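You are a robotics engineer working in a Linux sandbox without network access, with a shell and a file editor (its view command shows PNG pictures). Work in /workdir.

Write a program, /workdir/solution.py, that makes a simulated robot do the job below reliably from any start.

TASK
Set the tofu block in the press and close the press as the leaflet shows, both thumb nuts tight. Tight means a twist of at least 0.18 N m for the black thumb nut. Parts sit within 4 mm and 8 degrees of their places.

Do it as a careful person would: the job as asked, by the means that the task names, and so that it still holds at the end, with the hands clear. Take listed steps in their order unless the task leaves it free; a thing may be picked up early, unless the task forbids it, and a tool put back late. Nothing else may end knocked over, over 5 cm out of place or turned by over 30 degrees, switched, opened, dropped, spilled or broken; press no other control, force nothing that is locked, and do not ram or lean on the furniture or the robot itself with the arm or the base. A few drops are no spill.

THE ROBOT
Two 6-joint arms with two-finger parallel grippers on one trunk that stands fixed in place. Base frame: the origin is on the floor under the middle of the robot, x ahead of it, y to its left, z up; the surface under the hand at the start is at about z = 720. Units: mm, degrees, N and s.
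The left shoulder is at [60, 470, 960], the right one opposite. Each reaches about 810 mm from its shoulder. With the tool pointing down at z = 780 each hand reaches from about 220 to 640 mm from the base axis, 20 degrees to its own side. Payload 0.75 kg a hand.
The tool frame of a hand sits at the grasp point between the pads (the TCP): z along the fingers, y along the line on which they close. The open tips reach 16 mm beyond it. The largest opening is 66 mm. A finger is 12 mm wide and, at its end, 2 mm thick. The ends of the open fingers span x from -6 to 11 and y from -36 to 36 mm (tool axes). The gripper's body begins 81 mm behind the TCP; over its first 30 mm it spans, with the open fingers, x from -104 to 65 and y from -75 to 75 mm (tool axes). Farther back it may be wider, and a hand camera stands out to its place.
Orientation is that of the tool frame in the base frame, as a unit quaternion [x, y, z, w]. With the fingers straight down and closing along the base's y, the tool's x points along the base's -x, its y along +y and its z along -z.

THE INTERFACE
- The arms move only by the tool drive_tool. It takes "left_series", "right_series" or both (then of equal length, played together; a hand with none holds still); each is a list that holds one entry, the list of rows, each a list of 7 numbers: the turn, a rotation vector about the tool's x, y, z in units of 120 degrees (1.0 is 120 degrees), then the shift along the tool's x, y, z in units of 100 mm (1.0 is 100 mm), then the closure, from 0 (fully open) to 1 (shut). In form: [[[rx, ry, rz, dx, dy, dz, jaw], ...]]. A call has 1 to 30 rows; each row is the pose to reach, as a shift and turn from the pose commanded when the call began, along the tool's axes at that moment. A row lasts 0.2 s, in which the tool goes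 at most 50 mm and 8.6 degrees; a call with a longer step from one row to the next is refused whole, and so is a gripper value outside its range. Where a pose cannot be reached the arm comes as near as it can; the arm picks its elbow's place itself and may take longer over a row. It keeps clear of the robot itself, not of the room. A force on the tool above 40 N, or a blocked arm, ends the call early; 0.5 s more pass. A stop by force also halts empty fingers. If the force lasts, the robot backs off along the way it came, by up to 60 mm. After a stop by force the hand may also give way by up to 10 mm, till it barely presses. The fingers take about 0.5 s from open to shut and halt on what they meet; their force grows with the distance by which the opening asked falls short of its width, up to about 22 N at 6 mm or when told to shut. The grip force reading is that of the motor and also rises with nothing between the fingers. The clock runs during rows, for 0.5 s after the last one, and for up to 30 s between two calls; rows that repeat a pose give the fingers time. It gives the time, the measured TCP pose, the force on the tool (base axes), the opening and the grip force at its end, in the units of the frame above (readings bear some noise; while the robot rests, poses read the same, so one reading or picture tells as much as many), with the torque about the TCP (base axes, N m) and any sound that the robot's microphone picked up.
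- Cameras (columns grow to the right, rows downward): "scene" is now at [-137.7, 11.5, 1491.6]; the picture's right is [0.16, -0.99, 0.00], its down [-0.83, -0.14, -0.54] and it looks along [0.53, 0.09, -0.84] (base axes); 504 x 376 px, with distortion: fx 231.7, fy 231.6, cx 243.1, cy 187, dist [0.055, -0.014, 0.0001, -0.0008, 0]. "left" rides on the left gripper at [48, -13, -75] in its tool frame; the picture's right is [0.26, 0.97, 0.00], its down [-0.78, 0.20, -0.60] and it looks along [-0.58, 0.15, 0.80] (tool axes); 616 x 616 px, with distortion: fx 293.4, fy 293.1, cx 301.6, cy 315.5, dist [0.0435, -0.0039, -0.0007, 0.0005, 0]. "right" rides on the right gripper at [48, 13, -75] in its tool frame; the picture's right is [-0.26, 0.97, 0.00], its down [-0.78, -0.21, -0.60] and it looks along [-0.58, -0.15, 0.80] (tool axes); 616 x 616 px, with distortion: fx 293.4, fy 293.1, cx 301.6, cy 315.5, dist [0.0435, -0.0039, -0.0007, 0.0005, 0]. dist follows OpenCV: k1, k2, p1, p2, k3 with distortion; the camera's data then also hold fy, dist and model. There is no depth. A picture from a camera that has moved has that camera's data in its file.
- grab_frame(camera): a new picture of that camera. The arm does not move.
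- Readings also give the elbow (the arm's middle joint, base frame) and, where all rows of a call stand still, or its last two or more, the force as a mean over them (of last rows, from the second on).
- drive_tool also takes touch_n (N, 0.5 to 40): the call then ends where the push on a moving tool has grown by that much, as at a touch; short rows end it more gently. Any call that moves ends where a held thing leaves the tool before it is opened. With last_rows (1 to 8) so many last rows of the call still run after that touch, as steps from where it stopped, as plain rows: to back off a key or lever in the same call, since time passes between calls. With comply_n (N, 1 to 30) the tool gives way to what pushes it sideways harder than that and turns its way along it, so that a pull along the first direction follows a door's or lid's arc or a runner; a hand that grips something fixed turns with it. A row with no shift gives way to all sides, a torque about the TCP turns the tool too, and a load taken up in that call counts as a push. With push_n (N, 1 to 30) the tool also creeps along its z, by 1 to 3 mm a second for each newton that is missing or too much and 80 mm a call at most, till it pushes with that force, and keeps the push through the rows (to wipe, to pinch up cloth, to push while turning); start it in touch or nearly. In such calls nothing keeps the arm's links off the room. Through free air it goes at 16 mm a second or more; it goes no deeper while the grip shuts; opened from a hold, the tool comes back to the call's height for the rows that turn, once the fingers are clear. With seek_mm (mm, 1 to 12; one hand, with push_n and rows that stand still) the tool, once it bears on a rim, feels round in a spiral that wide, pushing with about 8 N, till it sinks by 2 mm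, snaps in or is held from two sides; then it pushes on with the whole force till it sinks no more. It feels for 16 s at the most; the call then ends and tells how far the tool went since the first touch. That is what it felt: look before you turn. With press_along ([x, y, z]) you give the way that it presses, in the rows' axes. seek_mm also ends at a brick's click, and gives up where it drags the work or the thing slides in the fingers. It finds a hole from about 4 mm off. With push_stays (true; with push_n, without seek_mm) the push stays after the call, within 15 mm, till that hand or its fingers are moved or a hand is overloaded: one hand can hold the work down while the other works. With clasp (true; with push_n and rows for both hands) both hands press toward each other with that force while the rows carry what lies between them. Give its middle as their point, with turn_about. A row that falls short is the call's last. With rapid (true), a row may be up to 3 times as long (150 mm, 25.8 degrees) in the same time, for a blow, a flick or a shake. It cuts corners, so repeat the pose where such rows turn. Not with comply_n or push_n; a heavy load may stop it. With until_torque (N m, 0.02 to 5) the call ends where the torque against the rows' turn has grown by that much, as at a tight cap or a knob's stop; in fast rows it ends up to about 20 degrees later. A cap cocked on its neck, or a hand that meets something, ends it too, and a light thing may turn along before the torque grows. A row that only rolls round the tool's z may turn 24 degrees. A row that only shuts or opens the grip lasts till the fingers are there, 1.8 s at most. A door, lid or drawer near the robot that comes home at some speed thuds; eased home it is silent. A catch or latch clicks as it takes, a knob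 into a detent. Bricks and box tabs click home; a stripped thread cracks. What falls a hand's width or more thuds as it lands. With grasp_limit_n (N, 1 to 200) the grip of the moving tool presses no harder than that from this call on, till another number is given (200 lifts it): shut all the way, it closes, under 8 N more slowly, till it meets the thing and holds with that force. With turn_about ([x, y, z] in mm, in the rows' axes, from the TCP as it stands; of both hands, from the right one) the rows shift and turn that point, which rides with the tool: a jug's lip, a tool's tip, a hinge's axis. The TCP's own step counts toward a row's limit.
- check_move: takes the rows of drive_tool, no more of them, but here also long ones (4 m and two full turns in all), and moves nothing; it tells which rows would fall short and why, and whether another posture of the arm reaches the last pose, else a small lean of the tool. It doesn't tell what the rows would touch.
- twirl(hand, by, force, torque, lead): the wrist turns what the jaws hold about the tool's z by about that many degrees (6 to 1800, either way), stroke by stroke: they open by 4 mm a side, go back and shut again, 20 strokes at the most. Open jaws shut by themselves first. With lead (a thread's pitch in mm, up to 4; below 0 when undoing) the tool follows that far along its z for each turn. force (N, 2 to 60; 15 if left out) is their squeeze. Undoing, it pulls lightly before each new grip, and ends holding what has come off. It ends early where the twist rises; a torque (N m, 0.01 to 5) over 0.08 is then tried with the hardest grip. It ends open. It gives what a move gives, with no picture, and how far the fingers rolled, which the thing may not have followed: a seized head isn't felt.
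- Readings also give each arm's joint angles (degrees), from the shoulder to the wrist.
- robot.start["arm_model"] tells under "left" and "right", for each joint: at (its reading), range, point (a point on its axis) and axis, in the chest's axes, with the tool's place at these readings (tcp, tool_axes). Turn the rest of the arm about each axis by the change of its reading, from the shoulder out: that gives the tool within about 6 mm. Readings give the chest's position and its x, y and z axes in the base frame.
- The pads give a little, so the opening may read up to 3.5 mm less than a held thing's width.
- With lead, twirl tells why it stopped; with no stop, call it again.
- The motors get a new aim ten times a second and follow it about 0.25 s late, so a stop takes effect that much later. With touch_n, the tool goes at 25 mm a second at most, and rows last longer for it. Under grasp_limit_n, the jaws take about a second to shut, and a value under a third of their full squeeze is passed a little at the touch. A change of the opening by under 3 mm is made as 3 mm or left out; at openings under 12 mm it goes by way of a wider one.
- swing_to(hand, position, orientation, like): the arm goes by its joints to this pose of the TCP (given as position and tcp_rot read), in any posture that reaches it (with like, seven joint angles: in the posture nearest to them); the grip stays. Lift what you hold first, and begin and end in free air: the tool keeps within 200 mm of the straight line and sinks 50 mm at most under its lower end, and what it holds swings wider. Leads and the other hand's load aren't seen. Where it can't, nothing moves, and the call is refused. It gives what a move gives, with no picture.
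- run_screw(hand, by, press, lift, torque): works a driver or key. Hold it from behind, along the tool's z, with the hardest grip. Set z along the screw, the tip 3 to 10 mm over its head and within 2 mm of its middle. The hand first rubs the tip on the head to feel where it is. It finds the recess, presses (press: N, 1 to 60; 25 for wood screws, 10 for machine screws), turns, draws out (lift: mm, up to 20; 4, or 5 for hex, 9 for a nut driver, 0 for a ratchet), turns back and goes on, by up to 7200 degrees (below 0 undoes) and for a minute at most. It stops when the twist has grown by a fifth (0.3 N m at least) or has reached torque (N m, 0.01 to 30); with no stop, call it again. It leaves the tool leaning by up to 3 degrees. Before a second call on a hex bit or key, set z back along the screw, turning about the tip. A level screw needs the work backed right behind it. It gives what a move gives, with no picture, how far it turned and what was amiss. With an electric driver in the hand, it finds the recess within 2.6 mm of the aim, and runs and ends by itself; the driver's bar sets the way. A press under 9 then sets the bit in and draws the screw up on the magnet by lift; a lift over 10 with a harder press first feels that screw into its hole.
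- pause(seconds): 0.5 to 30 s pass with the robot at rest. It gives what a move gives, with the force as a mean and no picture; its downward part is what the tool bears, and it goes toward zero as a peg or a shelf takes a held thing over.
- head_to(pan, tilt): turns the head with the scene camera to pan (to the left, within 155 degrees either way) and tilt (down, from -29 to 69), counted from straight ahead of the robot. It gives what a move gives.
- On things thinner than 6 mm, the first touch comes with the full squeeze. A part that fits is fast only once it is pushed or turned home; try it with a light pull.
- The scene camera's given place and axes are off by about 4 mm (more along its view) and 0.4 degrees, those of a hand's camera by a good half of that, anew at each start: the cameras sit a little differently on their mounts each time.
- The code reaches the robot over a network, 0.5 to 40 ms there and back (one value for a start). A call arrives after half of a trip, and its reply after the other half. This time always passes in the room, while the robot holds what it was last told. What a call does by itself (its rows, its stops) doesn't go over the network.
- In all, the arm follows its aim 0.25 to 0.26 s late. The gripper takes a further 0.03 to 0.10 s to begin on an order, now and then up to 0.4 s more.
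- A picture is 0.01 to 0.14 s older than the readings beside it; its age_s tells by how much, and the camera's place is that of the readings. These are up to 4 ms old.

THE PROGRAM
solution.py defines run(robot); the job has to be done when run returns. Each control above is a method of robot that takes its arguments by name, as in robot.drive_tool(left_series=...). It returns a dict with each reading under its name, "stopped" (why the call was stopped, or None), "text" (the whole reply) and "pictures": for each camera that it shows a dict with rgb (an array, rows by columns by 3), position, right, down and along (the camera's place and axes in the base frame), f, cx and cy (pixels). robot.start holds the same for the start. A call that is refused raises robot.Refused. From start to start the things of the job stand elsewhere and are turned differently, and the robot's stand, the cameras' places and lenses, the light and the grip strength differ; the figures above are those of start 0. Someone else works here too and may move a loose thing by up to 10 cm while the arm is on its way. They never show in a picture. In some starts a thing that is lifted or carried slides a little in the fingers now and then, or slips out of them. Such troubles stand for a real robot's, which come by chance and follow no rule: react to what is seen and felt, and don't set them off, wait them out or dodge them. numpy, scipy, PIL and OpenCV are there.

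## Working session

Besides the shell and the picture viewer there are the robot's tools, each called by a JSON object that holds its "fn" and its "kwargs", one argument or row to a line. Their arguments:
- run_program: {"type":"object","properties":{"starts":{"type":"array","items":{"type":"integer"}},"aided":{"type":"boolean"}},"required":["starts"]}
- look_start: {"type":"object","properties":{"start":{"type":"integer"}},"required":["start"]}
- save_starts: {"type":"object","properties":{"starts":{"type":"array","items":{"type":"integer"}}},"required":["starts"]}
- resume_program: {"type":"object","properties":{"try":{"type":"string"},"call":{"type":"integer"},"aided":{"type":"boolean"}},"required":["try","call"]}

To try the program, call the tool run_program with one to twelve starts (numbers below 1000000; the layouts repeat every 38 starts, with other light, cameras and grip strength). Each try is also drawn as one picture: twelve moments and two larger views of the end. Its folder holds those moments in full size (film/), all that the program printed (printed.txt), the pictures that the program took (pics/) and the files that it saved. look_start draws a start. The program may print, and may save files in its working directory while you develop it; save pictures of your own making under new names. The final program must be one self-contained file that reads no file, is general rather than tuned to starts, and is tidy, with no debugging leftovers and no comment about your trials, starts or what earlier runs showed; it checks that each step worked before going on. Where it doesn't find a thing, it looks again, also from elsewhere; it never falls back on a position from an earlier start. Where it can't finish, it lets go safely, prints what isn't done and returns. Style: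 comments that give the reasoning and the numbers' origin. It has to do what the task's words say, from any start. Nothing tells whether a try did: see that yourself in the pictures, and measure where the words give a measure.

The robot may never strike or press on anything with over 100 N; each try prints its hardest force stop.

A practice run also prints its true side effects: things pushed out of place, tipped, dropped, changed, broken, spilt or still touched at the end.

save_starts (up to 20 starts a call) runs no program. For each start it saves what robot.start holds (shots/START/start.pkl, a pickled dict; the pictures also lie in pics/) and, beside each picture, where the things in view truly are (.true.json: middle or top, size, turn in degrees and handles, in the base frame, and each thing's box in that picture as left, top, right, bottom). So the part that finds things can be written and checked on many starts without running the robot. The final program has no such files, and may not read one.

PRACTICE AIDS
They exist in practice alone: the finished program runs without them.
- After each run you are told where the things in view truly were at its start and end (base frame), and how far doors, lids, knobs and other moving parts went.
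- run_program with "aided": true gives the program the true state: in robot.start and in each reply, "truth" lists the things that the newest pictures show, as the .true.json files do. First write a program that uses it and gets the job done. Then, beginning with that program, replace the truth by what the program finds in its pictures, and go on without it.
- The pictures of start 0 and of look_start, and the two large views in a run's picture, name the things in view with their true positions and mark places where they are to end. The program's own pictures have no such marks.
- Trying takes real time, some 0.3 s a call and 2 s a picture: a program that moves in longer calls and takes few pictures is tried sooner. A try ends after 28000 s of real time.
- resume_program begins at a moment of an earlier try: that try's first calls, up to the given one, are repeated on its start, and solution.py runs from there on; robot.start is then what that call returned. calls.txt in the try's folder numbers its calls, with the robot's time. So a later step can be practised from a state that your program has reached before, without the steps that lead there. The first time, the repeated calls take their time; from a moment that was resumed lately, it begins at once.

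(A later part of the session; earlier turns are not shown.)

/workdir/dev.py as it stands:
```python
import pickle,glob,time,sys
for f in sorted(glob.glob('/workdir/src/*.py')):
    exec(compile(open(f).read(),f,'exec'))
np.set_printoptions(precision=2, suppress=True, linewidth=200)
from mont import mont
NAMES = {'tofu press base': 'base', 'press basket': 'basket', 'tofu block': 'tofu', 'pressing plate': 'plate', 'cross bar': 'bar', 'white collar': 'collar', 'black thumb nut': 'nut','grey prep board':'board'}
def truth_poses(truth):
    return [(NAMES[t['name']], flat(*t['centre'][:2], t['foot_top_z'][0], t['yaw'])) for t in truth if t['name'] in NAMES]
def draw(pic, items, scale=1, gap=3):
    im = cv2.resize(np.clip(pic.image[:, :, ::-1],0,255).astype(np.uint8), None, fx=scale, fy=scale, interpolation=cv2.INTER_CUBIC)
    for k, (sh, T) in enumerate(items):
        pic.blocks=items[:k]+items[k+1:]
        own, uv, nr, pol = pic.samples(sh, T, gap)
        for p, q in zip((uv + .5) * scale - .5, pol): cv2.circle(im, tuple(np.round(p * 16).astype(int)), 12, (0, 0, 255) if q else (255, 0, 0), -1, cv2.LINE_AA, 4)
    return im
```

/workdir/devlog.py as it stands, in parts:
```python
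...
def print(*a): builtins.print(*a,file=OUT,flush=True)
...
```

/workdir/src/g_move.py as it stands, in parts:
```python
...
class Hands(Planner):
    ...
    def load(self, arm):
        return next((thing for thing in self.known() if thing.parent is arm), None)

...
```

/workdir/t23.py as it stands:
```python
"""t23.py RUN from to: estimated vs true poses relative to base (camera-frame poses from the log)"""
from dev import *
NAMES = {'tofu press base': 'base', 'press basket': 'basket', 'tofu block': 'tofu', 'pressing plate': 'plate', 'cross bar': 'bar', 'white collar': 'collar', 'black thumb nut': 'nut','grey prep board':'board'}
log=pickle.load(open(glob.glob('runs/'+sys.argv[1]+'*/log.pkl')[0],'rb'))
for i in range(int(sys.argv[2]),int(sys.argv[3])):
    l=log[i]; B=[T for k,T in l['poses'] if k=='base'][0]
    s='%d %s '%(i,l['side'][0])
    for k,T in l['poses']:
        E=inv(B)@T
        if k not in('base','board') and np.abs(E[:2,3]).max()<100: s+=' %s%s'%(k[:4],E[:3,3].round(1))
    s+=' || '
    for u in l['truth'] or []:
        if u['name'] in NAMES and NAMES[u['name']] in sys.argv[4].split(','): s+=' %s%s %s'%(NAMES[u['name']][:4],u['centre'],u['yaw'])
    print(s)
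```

```bash
cd /workdir; sed -n '/^-- call 235/,/^-- call 296/p' runs/028_start11/out.txt | cut -c1-200; sed -n '/^-- call 73/,/^-- call 148/p' runs/028_start11/out.txt | cut -c1-220; python3 t23.py 028_start3 107 114 base,basket,bar,nut | cut -d'|' -f3 | cut -c1-200; awk '$1>=438 && $1<=456' runs/028_start3/trace.txt | cut -c1-200
```

```text
-- call 235 t 371.3
== seated collar [   0.9    0.6    0.1   -0.     0.  -105.2]
-- call 235 t 371.3
== install collar left 23 [ -2.   1.  19. 178. -23.   0.]
  pic80 [239] l z835 base0.95 boar0.96 bask0.98 nut0.90 coll0.99
  pic81 [242] l z831 base0.96 boar1.00 bask0.95 nut0.91 coll0.99
   sink [34.59 91.58] 8.1
   sink [47.33 83.95] 0.4
== SETBACK the fingers do not get round the collar
-- call 252 t 411.7
== install collar left 23 [ -2.   0.  19. 180.  -0.   0.]
  pic82 [254] l z1025 base0.88 boar0.94 bar0.89 plat0.58! bask0.84 nut0.83 coll0.90 coll0.90
  pic83 [258] l z907 base0.83 boar0.98 bask0.93 nut0.83 coll0.98
   sink [69.13 61.63] 0.9
   sink [74.5  53.54] 10.5
== SETBACK the fingers do not get round the collar
-- call 272 t 444.4
== install collar left 23 [ -2.   0.  19. 180.  -0.   0.]
  pic84 [274] l z913 base0.98 boar0.95 bar0.85 plat0.89 bask0.96 nut0.82 coll0.98 coll0.90
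  pic85 [277] l z912 base0.98 boar0.98 bar0.88 plat0.91 bask0.96 nut0.82 coll0.98
== SETBACK the collar is not as it was
-- call 280 t 451.2
== install collar left 23 [ -2.   0.  19. 180.  -0.   0.]
  pic86 [282] l z914 base0.98 boar0.96 bar0.86 plat0.91 bask0.98 nut0.81 coll0.98 coll0.95
  pic87 [285] l z913 base0.98 boar0.97 bar0.87 plat0.92 bask0.93 nut0.81 coll0.96
== SETBACK the collar is not as it was
-- call 288 t 458.0
== install collar left 23 [ -2.   0.  19. 180.  -0.   0.]
  pic88 [290] l z912 base0.98 boar0.95 bar0.87 bask0.89 nut0.81 coll0.96 coll0.95
  pic89 [293] l z912 base0.98 boar0.98 bar0.86 plat0.92 bask0.98 nut0.82 coll0.97
== SETBACK the collar is not as it was
-- call 296 t 464.8
-- call 73 t 123.2
== base left 36 [439.  31. 729.]
  pic24 [76] l z829 base0.92 boar0.70 bar0.98 coll0.89
  pic25 [79] l z773 base0.99 boar0.75 bar0.99
   sink [0.54 1.19] 1.2
   gripped 6.7 6.9
  pic26 [86] l z812 base0.96 boar0.51! bar0.99 nut0.87 coll0.93
-- call 86 t 151.0
== install basket left 8 [-34.  32.  43. 180.  -0.   0.]
  pic27 [88] l z861 base0.90 boar0.60! bar0.88 plat0.89 tofu1.00 bask0.98 nut0.89
  pic28 [91] l z803 base0.90 boar0.61! bar0.94 plat0.98 tofu1.00 bask0.99
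   sink [0.72 1.63] 0.9
   gripped 2.0 33.1
  pic29 [95] l z802 boar0.69 plat0.98 tofu1.00 bask0.94 | held [-34.   31.6  44.1 179.7   0.2  -0. ] rel [200.7 -41.2  28.7  -0.3   0. ] true [200. -40.  29.   0.]
  pic30 [98] l z817 base0.98 boar0.71 bask0.98 | held [-34.   31.6  44.2 179.8   0.2   0.1] rel [-1.9  0.3 43.5  0.1  0. ] true [-3.  0. 44.  0.]
  pic31 [100] l z794 base0.97 boar0.75 bask0.99 | held [-34.   31.6  44.1 179.7   0.2  -0. ] rel [ 0.9 -0.5 20.4  0.1  0. ] true [-1. -1. 21.  0.]
   sink [1.36 6.37] 5.9
  pic32 [102] l z785 base0.98 boar0.77 bask0.96 | held [ -33.6   31.7   43.7 -179.9   -0.3    1.7] rel [-0.4 -1.  12.8 -0.2  1.4] true [-2. -2. 12.  0.]
  pic33 [104] l z793 base0.98 boar0.76 bask0.98 | held [-33.6  31.6  44.2 180.    0.1  -1.5] rel [ 1.3  0.  19.8  0.3  0. ] true [-1.  0. 21.  1.]
   sink [1.69 3.86] 5.7
  pic34 [106] l z783 base0.97 boar0.80 bask0.98 | held [ -33.2   31.6   43.9 -179.6   -0.3    5.1] rel [-0.1 -0.9 11.2 -0.1  2.4] true [-1. -1. 10.  0.]
  pic35 [108] l z795 base0.98 boar0.81 bask0.98 | held [ -33.2   31.6   44.3 -179.8   -0.2    5.6] rel [-0.8 -2.4 21.9  0.2  0. ] true [-3. -3. 23.  0.]
   sink [1.45 5.24] 6.2
  pic36 [110] l z784 base0.98 boar0.83 bask0.97 | held [ -32.9   31.6   43.6 -179.3   -0.5    8.1] rel [-0.3 -1.2 12.2  0.   1.5] true [-2. -2. 11.  0.]
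  pic37 [112] l z796 base0.98 boar0.81 bask0.98 | held [ -33.    31.5   44.2 -179.6   -0.4    8.2] rel [-0.  -0.4 22.3  0.3  0. ] true [-2. -1. 23.  1.]
   sink [1.62 2.14] 10.8
  pic38 [114] l z781 base0.97 boar0.85 bask0.97 | held [ -32.2   31.5   43.9 -179.    -1.    13.4] rel [ 0.3 -0.2 10.1 -0.4  3.3] true [-1. -1.  8.  0.]
  pic39 [116] l z796 base0.98 boar0.81 bask0.98 | held [ -32.4   31.4   44.3 -179.3   -0.6   13.4] rel [-1.7 -1.5 22.4 -0.   2.3] true [-3. -1. 21.  0.]
   sink [3.25 7.9 ] 6.0
  pic40 [118] l z787 base0.99 boar0.86 bask0.98 | held [ -32.4   31.4   44.1 -179.2   -0.1   13.7] rel [-4.5 -2.2 14.3  0.4  2.9] true [-5. -2. 13.  1.]
== SETBACK the basket does not go home
   sink [1.05 1.63] 1.2
  pic41 [125] l z837 base0.88 boar0.60! bar0.87 plat0.98 tofu0.95 bask0.98 nut0.92
-- call 128 t 210.3
== install basket left 8 [ 34.  32.  43.   0. 180.   0.]
  pic42 [131] l z860 boar0.53! plat0.99 tofu1.00 bask0.99 nut0.80
  pic43 [134] l z800 plat0.99 tofu1.00 bask0.98 nut0.91
   sink [ 0.35 -0.09] 1.5
   gripped 2.0 33.4
  pic44 [138] l z801 plat0.99 tofu1.00 bask0.94 nut0.87 | held [  33.9   31.5   42.5    0.  -180.     0.2] rel [203.1 -37.3  29.5  -0.    0.3] true [202. -37.  30.   0.]
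  pic45 [140] l z814 base1.00 tofu0.88 bask0.94 | held [  33.9   31.5   42.5    0.1 -179.9    0.3] rel [ 0.  -1.2 42.9  0.2  0.4] true [-1. -1. 44.  0.]
  pic46 [142] l z795 base1.00 tofu1.00 bask0.89 | held [  33.8   31.6   42.5    0.2 -180.     0.3] rel [-0.5 -0.  23.9 -0.1  0.3] true [-1.  0. 25.  0.]
   sink [0.7  0.61] 5.5
  pic47 [144] l z778 base1.00 bask0.89 | held [  33.8   31.6   42.5    0.2 -180.     0.3] rel [-0.8 -0.6  6.6 -0.1  0.3] true [-1. -1.  8.  0.]
  pic48 [148] l z837 base0.94 plat0.98 bask0.99 nut0.95
-- call 148 t 238.7
  bask[448.0, 29.0, 760.0] -88.0 bar[448.0, 30.0, 811.0] -88.0 nut[445.0, 105.0, 839.0] -82.0 nut[450.0, -47.0, 840.0] -172.0 base[447.0, 29.0, 782.0] -88.0
  bask[448.0, 29.0, 760.0] -88.0 bar[448.0, 30.0, 811.0] -88.0 nut[445.0, 105.0, 838.0] -12.0 nut[450.0, -47.0, 840.0] -172.0 base[448.0, 29.0, 782.0] -88.0
  bask[430.0, 23.0, 760.0] -99.0 bar[430.0, 23.0, 811.0] -99.0 nut[442.0, 97.0, 837.0] 95.0 nut[417.0, -53.0, 840.0] 177.0 base[430.0, 22.0, 782.0] -100.0
  bask[430.0, 23.0, 760.0] -99.0 bar[430.0, 23.0, 811.0] -99.0 nut[442.0, 97.0, 837.0] 95.0 nut[417.0, -53.0, 840.0] -180.0 base[430.0, 22.0, 782.0] -100.0
  bask[430.0, 23.0, 760.0] -99.0 bar[430.0, 23.0, 811.0] -99.0 nut[442.0, 97.0, 837.0] 95.0 nut[417.0, -53.0, 840.0] -180.0 base[430.0, 22.0, 782.0] -100.0
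  bask[430.0, 23.0, 760.0] -99.0 bar[430.0, 23.0, 811.0] -99.0 nut[442.0, 97.0, 837.0] 95.0 nut[417.0, -53.0, 840.0] -180.0 base[430.0, 22.0, 782.0] -100.0
  bask[430.0, 23.0, 760.0] -99.0 bar[430.0, 23.0, 811.0] -99.0 nut[442.0, 97.0, 837.0] 95.0 nut[417.0, -53.0, 840.0] -180.0 base[430.0, 22.0, 782.0] -100.0
438 653.0 real 3.4 left rows 2 [445.6, 107.0, 846.6] F [0.2, 1.1, 9.3] M [0.11, 0.35, 0.03] open 30.0 grip 32.6 pics 0
439 654.0 real 2.8 left rows 2 [445.7, 106.9, 846.4] F [0.0, 1.1, 5.5] M [0.06, 0.3, 0.05] open 30.0 grip 33.0 pics 0
440 655.0 real 3.3 left rows 2 [445.9, 105.4, 846.3] F [1.2, -2.9, 4.4] M [0.12, 0.08, 0.29] open 32.7 grip 32.7 pics 0
441 656.5 real 5.0 left rows 5 [444.4, 102.0, 846.6] F [1.2, -4.7, 2.8] M [0.07, 0.07, 0.21] open 32.7 grip 32.8 pics 0
442 657.4 real 4.1 left rows 2 [444.2, 101.7, 846.7] F [0.4, -3.3, 0.0] M [0.17, 0.02, 0.17] open 32.7 grip 33.1 pics 0
443 658.5 real 2.9 left rows 2 [444.8, 102.4, 846.7] F [-0.1, -1.7, -0.6] M [-0.06, -0.03, 0.03] open 51.7 grip 0.1 pics 0
444 660.3 real 4.1 left rows 6 [446.8, 104.0, 846.6] F [1.1, -0.4, -0.1] M [-0.06, -0.08, 0.06] open 51.7 grip 0.1 pics 0
446 662.9 real 5.9 left rows 6 [446.5, 105.4, 907.9] F [0.0, 0.2, -0.9] M [-0.01, -0.08, 0.0] open 51.7 grip 0.1 pics 0
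447 665.6 real 6.7 left rows 11 [298.6, 423.8, 1001.2] F [2.8, -0.8, 1.0] M [-0.02, -0.05, 0.02] open 51.7 grip 0.2 pics 0
448 669.1 real 6.4 right rows 15 [447.5, -55.0, 893.2] F [-2.8, -4.6, -0.1] M [-0.04, 0.08, -0.07] open 52.4 grip 0.1 pics 0
449 670.0 real 0.9 right rows 2 [447.6, -54.8, 893.2] F [-2.7, -4.0, -0.1] M [0.0, 0.09, -0.02] open 52.4 grip 0.1 pics 0
452 672.8 real 1.6 left rows 2 [297.4, 424.4, 1001.0] F [1.2, 0.1, 0.2] M [-0.04, -0.09, 0.01] open 65.7 grip 0.0 pics 0
453 673.7 real 0.9 left rows 2 [297.3, 424.4, 1001.0] F [1.1, -0.2, -0.3] M [-0.03, -0.08, 0.0] open 65.7 grip 0.0 pics 0
454 674.8 real 1.1 right rows 2 [447.7, -53.4, 892.8] F [-6.4, -5.3, -1.3] M [0.06, -0.07, 0.0] open 66.1 grip 0.0 pics 0
455 676.6 real 1.8 right rows 6 [448.1, -53.6, 952.8] F [-5.8, -5.8, -1.5] M [0.05, -0.03, 0.01] open 66.1 grip 0.1 pics 0
456 677.5 real 0.8 right rows 2 [448.2, -53.6, 952.9] F [-4.7, -5.2, -2.0] M [0.09, -0.07, 0.0] open 66.1 grip 0.0 pics 0
```

```bash
cd /workdir; awk '$1>=236 && $1<=262' runs/028_start11/trace.txt | cut -c1-160; sed -n 238,246p runs/028_start11/calls.txt | cut -c1-400; grep -rhi "fell short\|falls short\|short" runs/028_start11/calls.txt | head -5 | cut -c1-300; export OMP_NUM_THREADS=1 OPENBLAS_NUM_THREADS=1; python3 show.py 028_start11 3 1.05 "[80,81,82,26,30,32]" 1; python3 - <<'E'
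import pickle
s=pickle.load(open('/workdir/shots/11/start.pkl','rb'))
print(s.keys()); print(s['text'][:3000])
E
```

```text
236 375.9 real 4.9 right rows 16 [296.0, -428.0, 1000.1] F [2.9, 0.5, -0.3] M [-0.04, -0.1, -0.01] open 65.9 grip 0.1 pics 0
237 380.6 real 5.3 left rows 20 [256.7, 125.7, 949.4] F [-0.5, 3.2, -0.9] M [-0.08, -0.01, -0.03] open 65.9 grip 0.0 pics 0
238 384.7 real 4.3 left rows 19 [214.6, -116.8, 840.8] F [-0.1, -1.0, 0.6] M [0.04, 0.0, 0.03] open 65.9 grip 0.1 pics 0
240 386.1 real 1.2 left rows 2 [214.5, -116.0, 838.0] F [-0.4, 2.8, 1.1] M [-0.05, -0.01, -0.01] open 41.9 grip 0.0 pics 0
241 387.7 real 1.7 left rows 9 [230.9, -117.2, 836.8] F [-0.4, 6.7, 2.1] M [0.09, 0.12, -0.04] open 41.9 grip 0.1 pics 0
243 392.5 real 4.8 left rows 20 [221.8, -121.0, 847.6] F [1.0, 3.6, 1.4] M [0.06, 0.01, 0.06] open 41.9 grip 0.1 pics 0
244 393.8 real 1.4 left rows 7 [230.7, -121.5, 837.2] F [-0.7, -3.8, 8.1] M [0.15, 1.15, 0.02] open 41.9 grip 0.1 pics 0
245 398.4 real 6.0 left rows 20 [204.1, -121.1, 870.0] F [-0.2, -1.6, 0.1] M [0.04, 0.0, 0.08] open 41.9 grip 0.1 pics 0
246 400.7 real 3.1 left rows 9 [230.8, -121.7, 840.4] F [0.4, -0.5, 0.8] M [0.06, 0.01, 0.05] open 41.9 grip 0.0 pics 0
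247 405.2 real 4.5 left rows 20 [235.1, -123.4, 856.5] F [0.6, -2.0, 1.4] M [0.1, 0.03, 0.07] open 41.9 grip 0.0 pics 0
248 406.8 real 2.0 left rows 13 [245.2, -122.1, 840.1] F [-0.3, 0.2, 0.4] M [0.02, -0.01, 0.07] open 41.9 grip 0.0 pics 0
249 407.9 real 1.1 left rows 2 [245.6, -122.0, 840.0] F [-0.9, -0.7, 0.6] M [0.04, 0.02, 0.01] open 63.8 grip 0.0 pics 0
250 409.9 real 2.4 left rows 8 [153.0, -118.5, 1029.3] F [0.1, 2.9, -0.1] M [-0.09, 0.02, -0.06] open 63.8 grip 0.1 pics 0
251 410.8 real 1.0 left rows 2 [152.9, -118.6, 1029.8] F [0.4, 2.1, 0.3] M [-0.05, 0.01, -0.1] open 63.8 grip 0.2 pics 0
252 411.7 real 1.2 right rows 2 [293.7, -429.5, 1000.4] F [1.5, 0.1, -0.6] M [0.01, -0.02, -0.03] open 65.9 grip 0.1 pics 0
253 412.9 real 1.4 left rows 15 [151.6, -117.9, 1033.6] F [-0.4, 2.1, 0.6] M [-0.06, 0.06, -0.03] open 63.8 grip 0.0 pics 0
255 414.5 real 1.4 left rows 2 [151.2, -117.7, 1033.6] F [0.3, 0.6, 1.0] M [-0.09, 0.0, -0.02] open 41.9 grip 0.0 pics 0
256 415.2 real 1.0 left rows 20 [150.9, -117.2, 1033.7] F [-0.2, 1.3, -0.3] M [-0.08, -0.02, -0.07] open 41.9 grip 0.0 pics 0
257 418.0 real 2.8 left rows 11 [188.9, -119.9, 913.0] F [-1.1, -6.2, 1.0] M [0.1, -0.05, 0.04] open 41.9 grip 0.0 pics 0
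259 419.5 real 1.8 left rows 20 [157.4, -126.5, 993.0] F [0.4, -1.5, 0.5] M [-0.05, -0.09, -0.04] open 41.9 grip 0.0 pics 0
260 424.1 real 5.1 left rows 20 [219.5, -134.6, 934.7] F [-0.6, -1.1, 2.7] M [0.06, 0.01, 0.06] open 41.9 grip 0.1 pics 0
261 426.6 real 2.5 left rows 10 [249.0, -136.2, 898.4] F [-1.0, 3.3, 0.7] M [0.02, -0.01, 0.05] open 41.9 grip 0.1 pics 0
262 427.4 real 1.2 left rows 20 [248.4, -144.5, 928.6] F [-0.2, 2.7, -0.4] M [-0.04, -0.05, 0.01] open 41.9 grip 0.1 pics 0
238 384.7 s drive_tool
239 384.7 s grab_frame
240 386.1 s drive_tool
241 387.7 s drive_tool
242 387.7 s grab_frame
243 392.5 s drive_tool
244 393.8 s drive_tool
245 398.4 s drive_tool
246 400.7 s drive_tool
dict_keys(['stopped', 'text', 'time_s', 'left_position', 'left_tcp_rot', 'left_force', 'left_moment', 'left_opening', 'left_grip_force', 'left_joint angles', 'left_elbow', 'right_position', 'right_tcp_rot', 'right_force', 'right_moment', 'right_opening', 'right_grip_force', 'right_joint angles', 'right_elbow', 'chest position', 'chest axes', 'head pan, tilt', 'pictures', 'arm_model'])
time_s: 0.0
left_position: [347.9, 232.0, 987.9]
left_tcp_rot: [0.0, 1.0, 0.003, -0.004]
left_force: [0.7, -0.2, -0.4]
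left_moment: [-0.01, 0.02, -0.03]
left_opening: 65.9
left_grip_force: 0.1
left_joint angles: [39.5, 4.6, 0.0, 98.3, 0.1, 77.8, 39.5]
left_elbow: [124.1, 417.1, 1253.9]
right_position: [335.5, -114.2, 1047.7]
right_tcp_rot: [-0.001, 1.0, -0.005, -0.003]
right_force: [-0.5, 0.2, -0.1]
right_moment: [-0.02, -0.01, 0.02]
right_opening: 65.9
right_grip_force: 0.1
right_joint angles: [52.3, 18.9, 0.0, 66.7, 0.0, 95.2, 52.1]
right_elbow: [154.0, -348.9, 1223.8]
chest position: [0.2, -0.1, 960.0]
chest axes: [[1.0, 0.0, 0.0], [0.0, 1.0, 0.0], [0.0, 0.0, 1.0]]
head pan, tilt: [17.4, 62.0]
```

View /workdir/v/a.png

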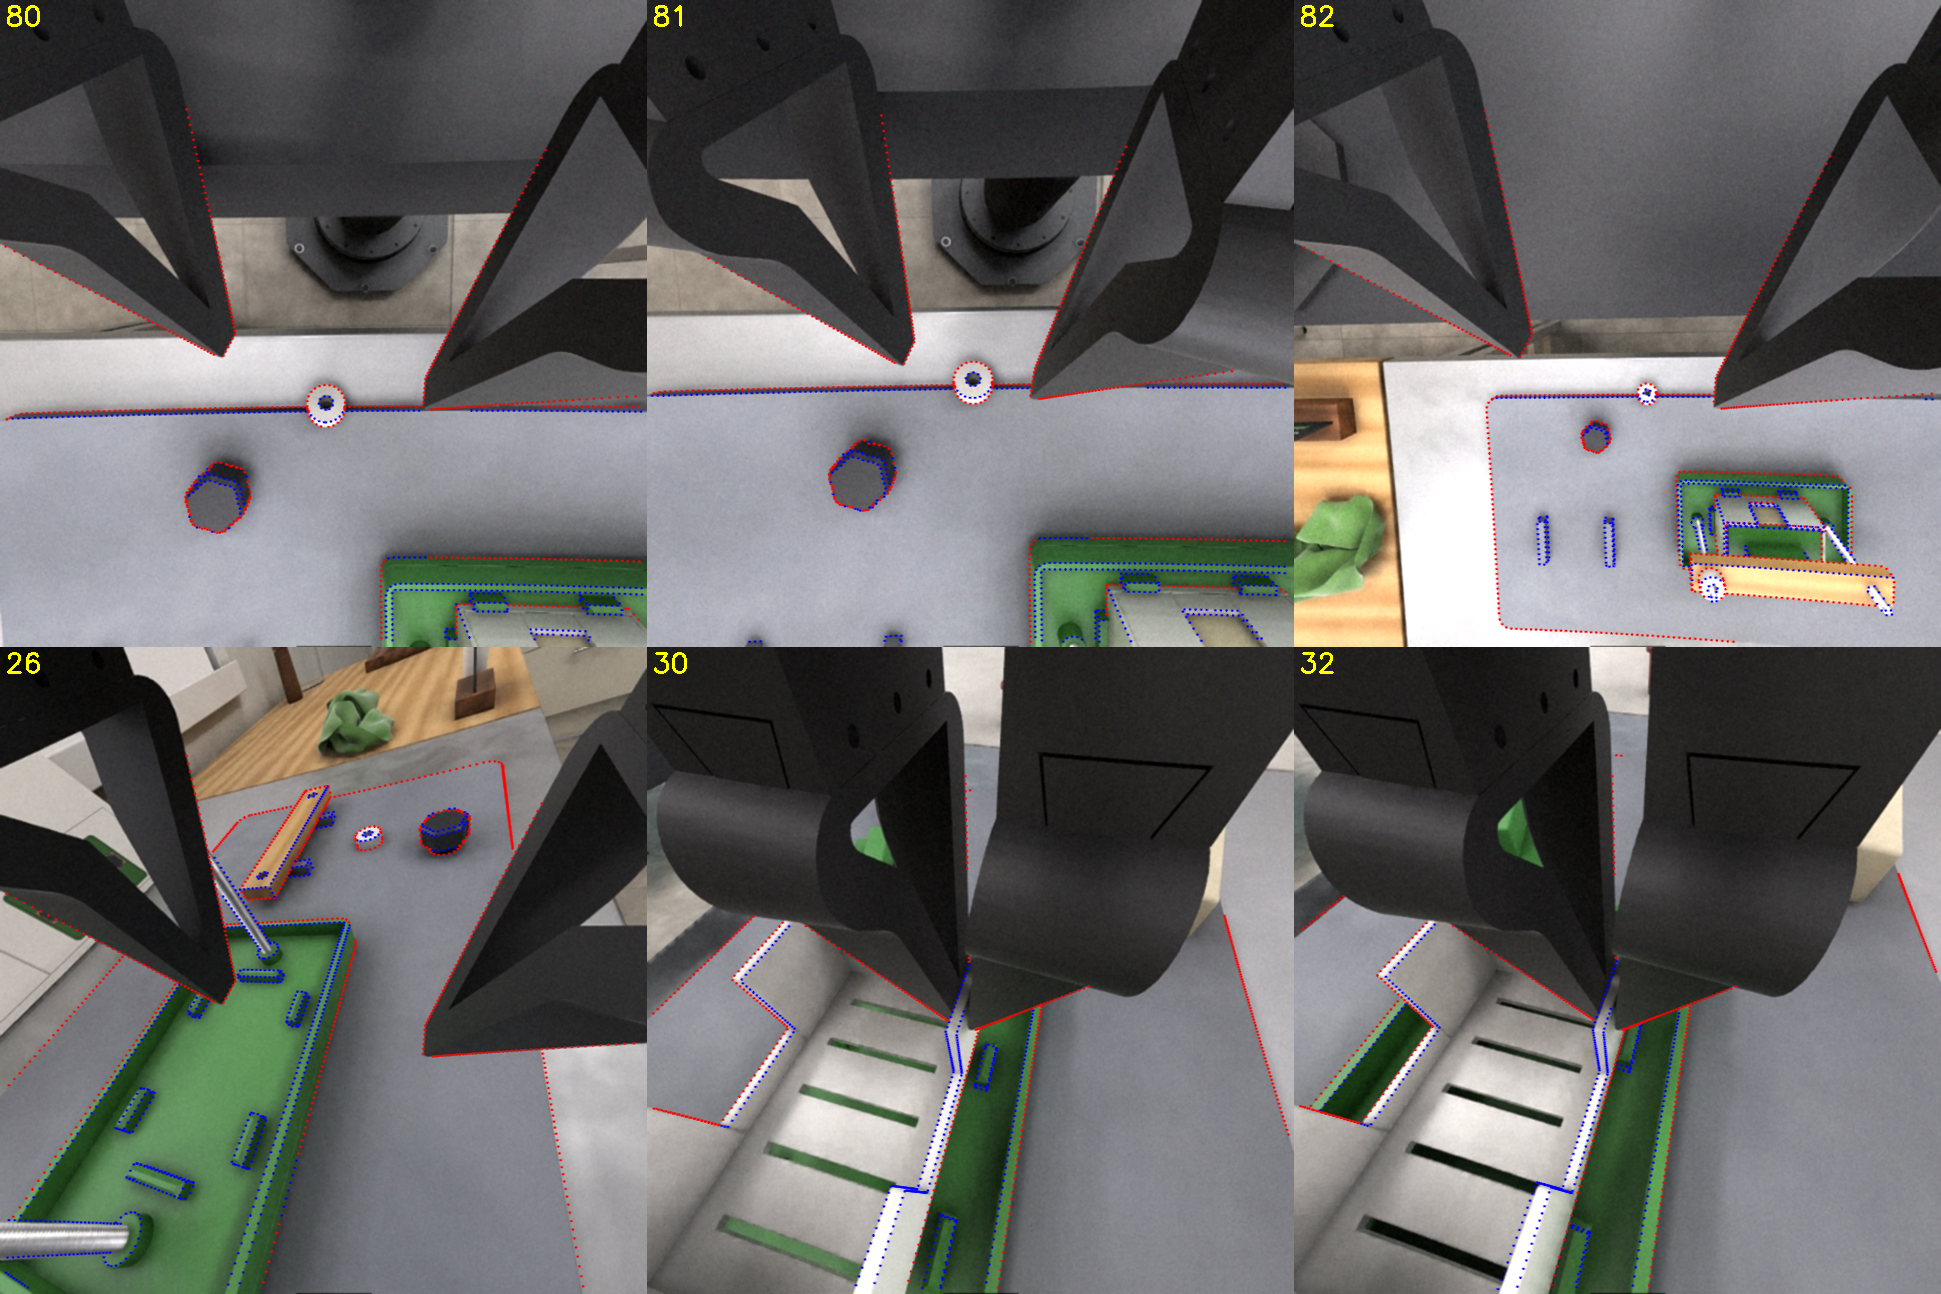

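View /workdir/runs/028_start11/film.png

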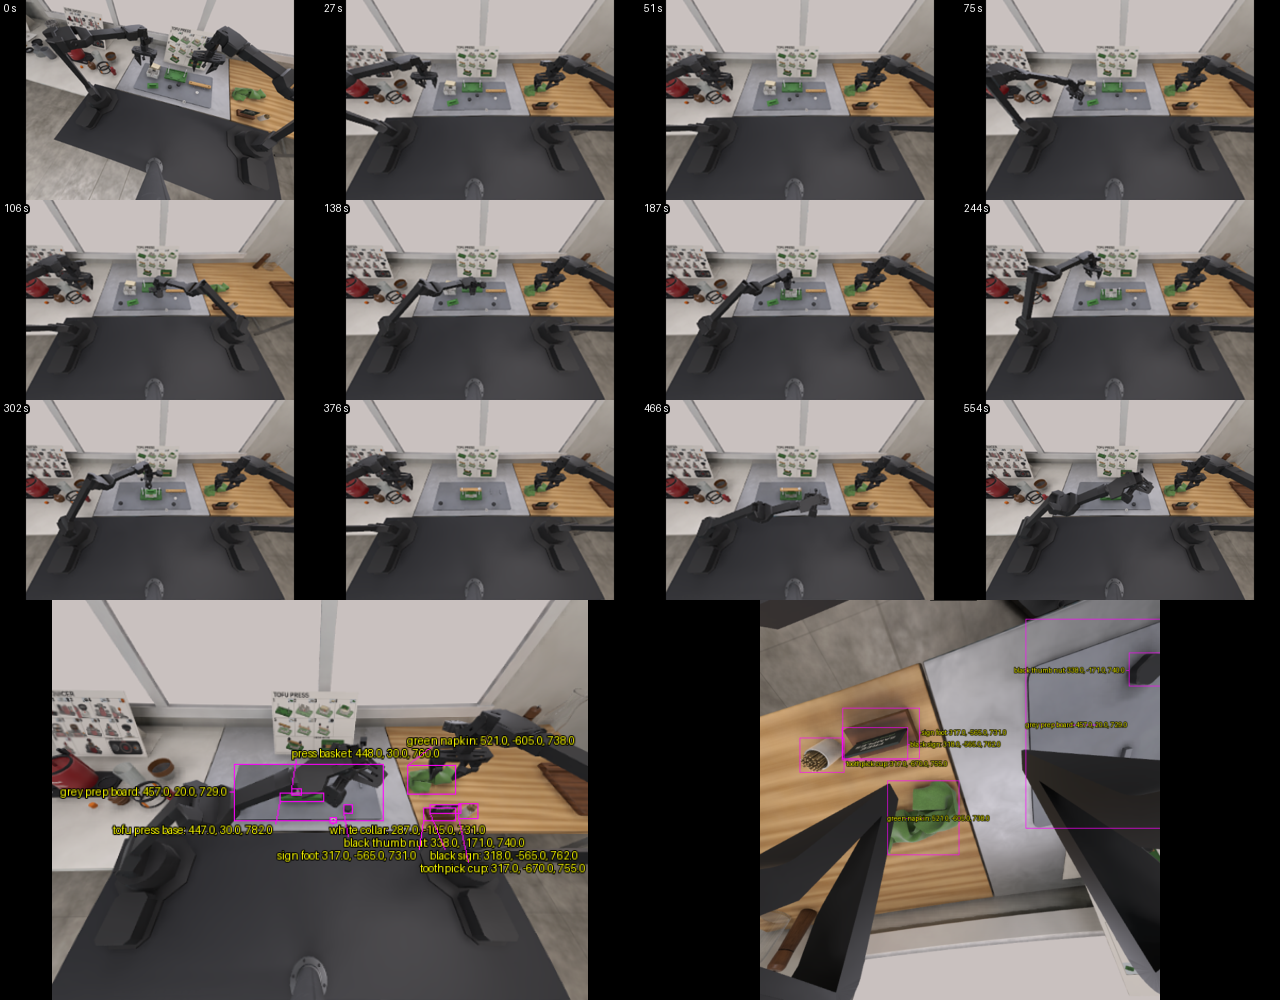

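```bash
cd /workdir && ls && wc -l src/*.py && cat mk.sh && cat src/a_geo.py src/b_arm.py
```

```text
ba.py
ba006.pkl
cams006.pkl
ck.py
dev.py
devlog.py
ed.py
exp1.py
exp10.py
exp11.py
exp2.py
exp3.py
exp4.py
exp5.py
exp6.py
exp7.py
exp8.py
exp9.py
fcal.py
fing.pkl
ftri.py
fz.py
geo.pkl
geo.py
lay.py
lib0.py
mk.sh
ml.py
mont.py
pics
plot.py
replay.py
runs
sc.py
shots
show.py
sm.sh
solution.py
src
src_bak1
src_bak2
start0
t1.py
t10.py
t11.py
t12.py
t13.py
t14.py
t15.py
t16.py
t17.py
t18.py
t19.py
t2.py
t20.py
t21.py
t22.py
t23.py
t24.py
t3.py
t4.py
t5.py
t6.py
t7.py
t8.py
t9.py
v
vis0.py
zoom.py
   82 src/a_geo.py
  173 src/b_arm.py
  248 src/c_shapes.py
  169 src/d_see.py
  328 src/e_world.py
  183 src/f_plan.py
  220 src/g_move.py
  272 src/h_job.py
 1675 total
#!/bin/bash
# mk.sh [extra files]: build solution.py
cat src/*.py "$@" > solution.py && python3 -c "compile(open('solution.py').read(),'s','exec')"
from collections import Counter, namedtuple
from contextlib import suppress
from functools import cache, cached_property, partial

import cv2
import numpy as np
from scipy.spatial import ConvexHull
from scipy.spatial.transform import Rotation


# ---------------------------------------------------------------- rigid poses (4 x 4, mm)

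def turn(axis, degrees):
    """Rotation matrix about 'x', 'y' or 'z'."""
    c, s = np.cos(np.radians(degrees)), np.sin(np.radians(degrees))
    return np.array({'x': ((1, 0, 0), (0, c, -s), (0, s, c)), 'y': ((c, 0, s), (0, 1, 0), (-s, 0, c)),
                     'z': ((c, -s, 0), (s, c, 0), (0, 0, 1))}[axis])


def unit(v):
    v = np.asarray(v, float)
    return v / np.maximum(np.linalg.norm(v, axis=-1, keepdims=True), 1e-12)


def pose(p=(0, 0, 0), R=None):
    T = np.eye(4)
    T[:3, 3] = p
    if R is not None:
        T[:3, :3] = R
    return T


def flat(x, y, z, yaw):
    """Pose of a thing that stands level."""
    return pose((x, y, z), turn('z', yaw))


def inv(T):
    return pose(-T[:3, :3].T @ T[:3, 3], T[:3, :3].T)


def apply(T, points):
    return np.asarray(points, float) @ T[:3, :3].T + T[:3, 3]


def rotvec(R):
    return Rotation.from_matrix(R[:3, :3]).as_rotvec(degrees=True)


def from_six(v):
    """Pose from a shift (mm) and a rotation vector (degrees)."""
    return pose(v[:3], cv2.Rodrigues(np.radians(v[3:]))[0])


def to_six(T):
    return np.r_[T[:3, 3], rotvec(T)]


def yaw_of(T):
    return np.degrees(np.arctan2(T[1, 0], T[0, 0]))


def tilt_of(T):
    return np.degrees(np.arccos(np.clip(T[2, 2], -1, 1)))


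def wrap(degrees, period=360.0):
    return (degrees + period / 2) % period - period / 2


def slopes(f, x, h=0.01):
    """Jacobian of f at x."""
    y = f(x)
    return np.array([f(x + h * e) - y for e in np.eye(len(x))]).T / h


def grid(*axes):
    return np.stack(np.meshgrid(*axes, indexing='ij'), -1).reshape(-1, len(axes))


def span(half, step):
    return np.arange(-int(half / step), int(half / step) + 1) * float(step)


# ---------------------------------------------------------------- the arms

# Link lengths as robot.start["arm_model"] gives them.
SHOULDER = {'left': np.array([60.0, 470, 960]), 'right': np.array([60.0, -470, 960])}
UPPER_ARM, FOREARM, HAND = np.array([59.55, 0, 300]), 300.0, 199.8
DOWN = np.diag([-1.0, 1, -1])


def forward(side, q):
    """Tool pose for the joints waist, shoulder, elbow, forearm roll, wrist pitch, wrist roll."""
    upper = turn('z', q[0]) @ turn('y', q[1])
    fore = upper @ turn('y', q[2])
    R = fore @ turn('z', q[3]) @ turn('y', q[4]) @ turn('z', q[5])
    return pose(SHOULDER[side] + upper @ UPPER_ARM + fore[:, 2] * FOREARM + R[:, 2] * HAND, R)


def stretch(side, T):
    """Distance from the shoulder to the wrist; the straight arm has 605.8."""
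    return np.linalg.norm(T[:3, 3] - T[:3, 2] * HAND - SHOULDER[side])


def backward(side, T, roll=0.0):
    """Joints for a tool pose, elbow up, with the wrist roll nearest to the given one."""
    w = T[:3, 3] - T[:3, 2] * HAND - SHOULDER[side]
    a, b = np.linalg.norm(UPPER_ARM), FOREARM
    crook = np.degrees(np.arctan2(UPPER_ARM[0], UPPER_ARM[2]))
    bend = np.arccos(np.clip((w @ w - a * a - b * b) / (2 * a * b), -1, 0.995))
    waist = np.degrees(np.arctan2(w[1], w[0]))
    shoulder = np.degrees(np.arctan2(np.hypot(w[0], w[1]), w[2])
                          - np.arctan2(b * np.sin(bend), a + b * np.cos(bend))) - crook
    elbow = np.degrees(bend) + crook
    M = (turn('z', waist) @ turn('y', shoulder + elbow)).T @ T[:3, :3]
    return np.array([waist, shoulder, elbow, np.degrees(np.arctan2(M[1, 2], M[0, 2])), tilt_of(M),
                     roll + wrap(np.degrees(np.arctan2(M[2, 1], -M[2, 0])) - roll)])


def within_reach(side, T, reach):
    """The pose, leaning outward about the TCP as far as it must to keep the wrist that near."""
    for _ in range(60):
        if stretch(side, T) <= reach:
            break
        axis = unit(np.cross(T[:3, 2], T[:3, 3] - SHOULDER[side]))
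        T = pose(T[:3, 3], from_six(np.r_[0, 0, 0, axis * (0.1 + (stretch(side, T) - reach) / 4)])[:3, :3] @ T[:3, :3])
    return T


def downward(p, yaw, lean=(0, 0)):
    """Tool pose with the fingers down. At yaw 0 they close along y and the camera looks along x;
    lean is the way (x, y, in degrees) in which the fingers then tip."""
    return pose(p, from_six([0, 0, 0, lean[1], -lean[0], 0])[:3, :3] @ turn('z', yaw) @ DOWN)


def gravity(q):
    """Torque of the arm's weight on each joint, as a share of its greatest."""
    fore = turn('y', q[1] + q[2])
    hand = fore @ turn('z', q[3]) @ turn('y', q[4])
    wrist = np.cross(hand[:, 2], [0, 0, -1])
    elbow = 0.83 * fore[0, 2] + 0.17 * wrist[1]
    return np.array([0, 0.6 * np.sin(np.radians(q[1] + 11)) + 0.4 * elbow, elbow, wrist @ fore[:, 2], wrist @ hand[:, 1], 0])


def trail(q, way):
    """Reading minus command of each joint while it rises (way 1) or falls (-1); at 0, the middle of
    the band in which friction holds it. Fitted to the joint readings of slow moves in free air."""
    load = gravity(q)[1]
    sag = np.array([0, 0.14 + 1.84 * load, 0.41, 0, 0, 0])
    friction = np.array([0.14, 0.46 + 0.96 * load, 0.44, 0.14, 0.26, 0.22])
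    return sag - way * friction


class Setback(Exception):
    """A step has gone wrong in a way that another try may mend."""


class Arm:
    """One arm, as its motors know it.

    Each joint is a soft spring with dry friction. The commands lead by what it trails, joint by
    joint, so that the tool goes straight also where joints reverse. A joint that is to stay is
    commanded to the middle of its band; at the band's edge it would creep on with every call.
    """

    def __init__(self, robot, side):
        self.robot, self.side, self.mirror = robot, side, -1 if side == 'left' else 1
        self.take(robot.start)
        self.aim, self.jaw = self.q.copy(), 0.0
        self.held = np.zeros(6, bool)                       # the joints that are commanded to the middle of their bands
        self.lost = False                                   # a load has left the fingers

    def take(self, reply):
        """Keep a reply. Joint angles and pose are both rounded, so the two are merged."""
        T = pose(reply[self.side + '_position'], Rotation.from_quat(reply[self.side + '_tcp_rot']).as_matrix())
        read = np.array(reply[self.side + '_joint angles'])[[0, 1, 3, 4, 5, 6]] * [self.mirror, 1, 1, self.mirror, 1, self.mirror]

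        def misfit(q):
            return np.r_[to_six(inv(T) @ forward(self.side, q)) / ([0.1] * 3 + [0.06] * 3), (q - read) / 0.05]

        self.q = read - np.linalg.lstsq(slopes(misfit, read), misfit(read), rcond=None)[0]
        self.opening, self.squeeze = reply[self.side + '_opening'], reply[self.side + '_grip_force']
        self.push = reply[self.side + '_force'][2]
        self.twist = -T[:3, 2] @ reply[self.side + '_moment']       # against a clockwise roll

    def swing(self, q):
        """Go there by the joints. Unlike rows, this names the command itself, which is then known."""
        aim = q - trail(q, 0)
        T = forward(self.side, aim)
        like = np.insert(aim * [self.mirror, 1, 1, self.mirror, 1, self.mirror], 2, 0)
        self.take(self.robot.swing_to(hand=self.side, position=T[:3, 3].tolist(), like=like.tolist(),
                                      orientation=Rotation.from_matrix(T[:3, :3]).as_quat().tolist()))
        self.aim, self.held = aim, np.ones(6, bool)

    def drive(self, rows, **options):
        """Play rows. Returns why they were stopped, or None."""
        reply = self.robot.drive_tool(**{self.side + '_series': [rows]}, **options)
        self.take(reply)
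        if reply['stopped']:                                # the robot has dropped the command that it had
            self.swing(self.q)
        return reply['stopped']

    def send(self, aims, **options):
        """Play joint commands as rows, with further rows between those that lie too far apart."""
        path, last = [], self.aim
        for q in aims:
            step = to_six(inv(forward(self.side, last)) @ forward(self.side, q))
            n = int(max(np.linalg.norm(step[:3]) / 46, np.linalg.norm(step[3:]) / (8 if np.any((q - last)[:5]) else 23))) + 1
            path += [last + (q - last) * (k + 1) / n for k in range(n)]
            last = q
        for first in range(0, len(path), 20):
            part, origin = path[first:first + 20], inv(forward(self.side, self.aim))
            steps = [to_six(origin @ forward(self.side, q)) for q in part]
            stop = self.drive([[*(s[3:] / 120).tolist(), *(s[:3] / 100).tolist(), self.jaw] for s in steps], **options)
            if stop:
                self.lost |= 'left the tool' in stop
                raise Setback('the %s arm was %s' % (self.side, stop))
            self.aim = part[-1].copy()

    def follow(self, path):
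        """Bring the joint readings along a path."""
        at, way, aims = self.q, np.zeros(6), []
        for q in path:
            moves = np.abs(q - at) > [0.04, 0.04, 0.12, 0.03, 0.03, 0.03]
            at, way = np.where(moves, q, at), np.where(moves, np.sign(q - at), way)
            aims.append(np.where(self.held & (way == 0), self.aim, at - trail(at, way)))
        self.held = way == 0
        self.send(aims + aims[-1:])

    def line(self, start, q, step):
        """Path between two sets of joints on which the TCP goes straight."""
        a, b = forward(self.side, start), forward(self.side, q)
        n = int(max(np.linalg.norm(b[:3, 3] - a[:3, 3]) / step, np.abs(q - start).max() / 7)) + 1
        path = []
        for f in np.arange(1, n) / n:
            between = start + f * (q - start)
            T = pose(a[:3, 3] + f * (b[:3, 3] - a[:3, 3]), forward(self.side, between)[:3, :3])
            path.append(backward(self.side, within_reach(self.side, T, 602), between[5]))
        return path + [q]

    def roll(self, degrees, step=22.0, rest=0, **options):
        """Turn the last joint alone, and rest for some rows. Above 0 is clockwise from behind the hand."""
        turns = np.r_[np.linspace(0, degrees, 2 + int(abs(degrees) / step))[1:], [degrees] * rest]
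        self.send([self.aim + [0, 0, 0, 0, 0, a] for a in turns], **options)

    def grip(self, opening, force=200, slowly=False):
        """Bring the fingers to that opening (mm), pressing with at most that force."""
        for _ in range(3):                                  # a thing that shifts between closing pads stops the call
            ramp = np.linspace(self.opening, opening, 2 + slowly * int(abs(self.opening - opening) / 3.5))[1:]
            rows = [[0] * 6 + [float(np.clip(1 - width / 66, 0, 1))] for width in [*ramp, opening]]
            self.jaw = rows[-1][-1]
            if not self.drive(rows, grasp_limit_n=force):
                return
        raise Setback('the %s fingers do not get to their opening' % self.side)
```

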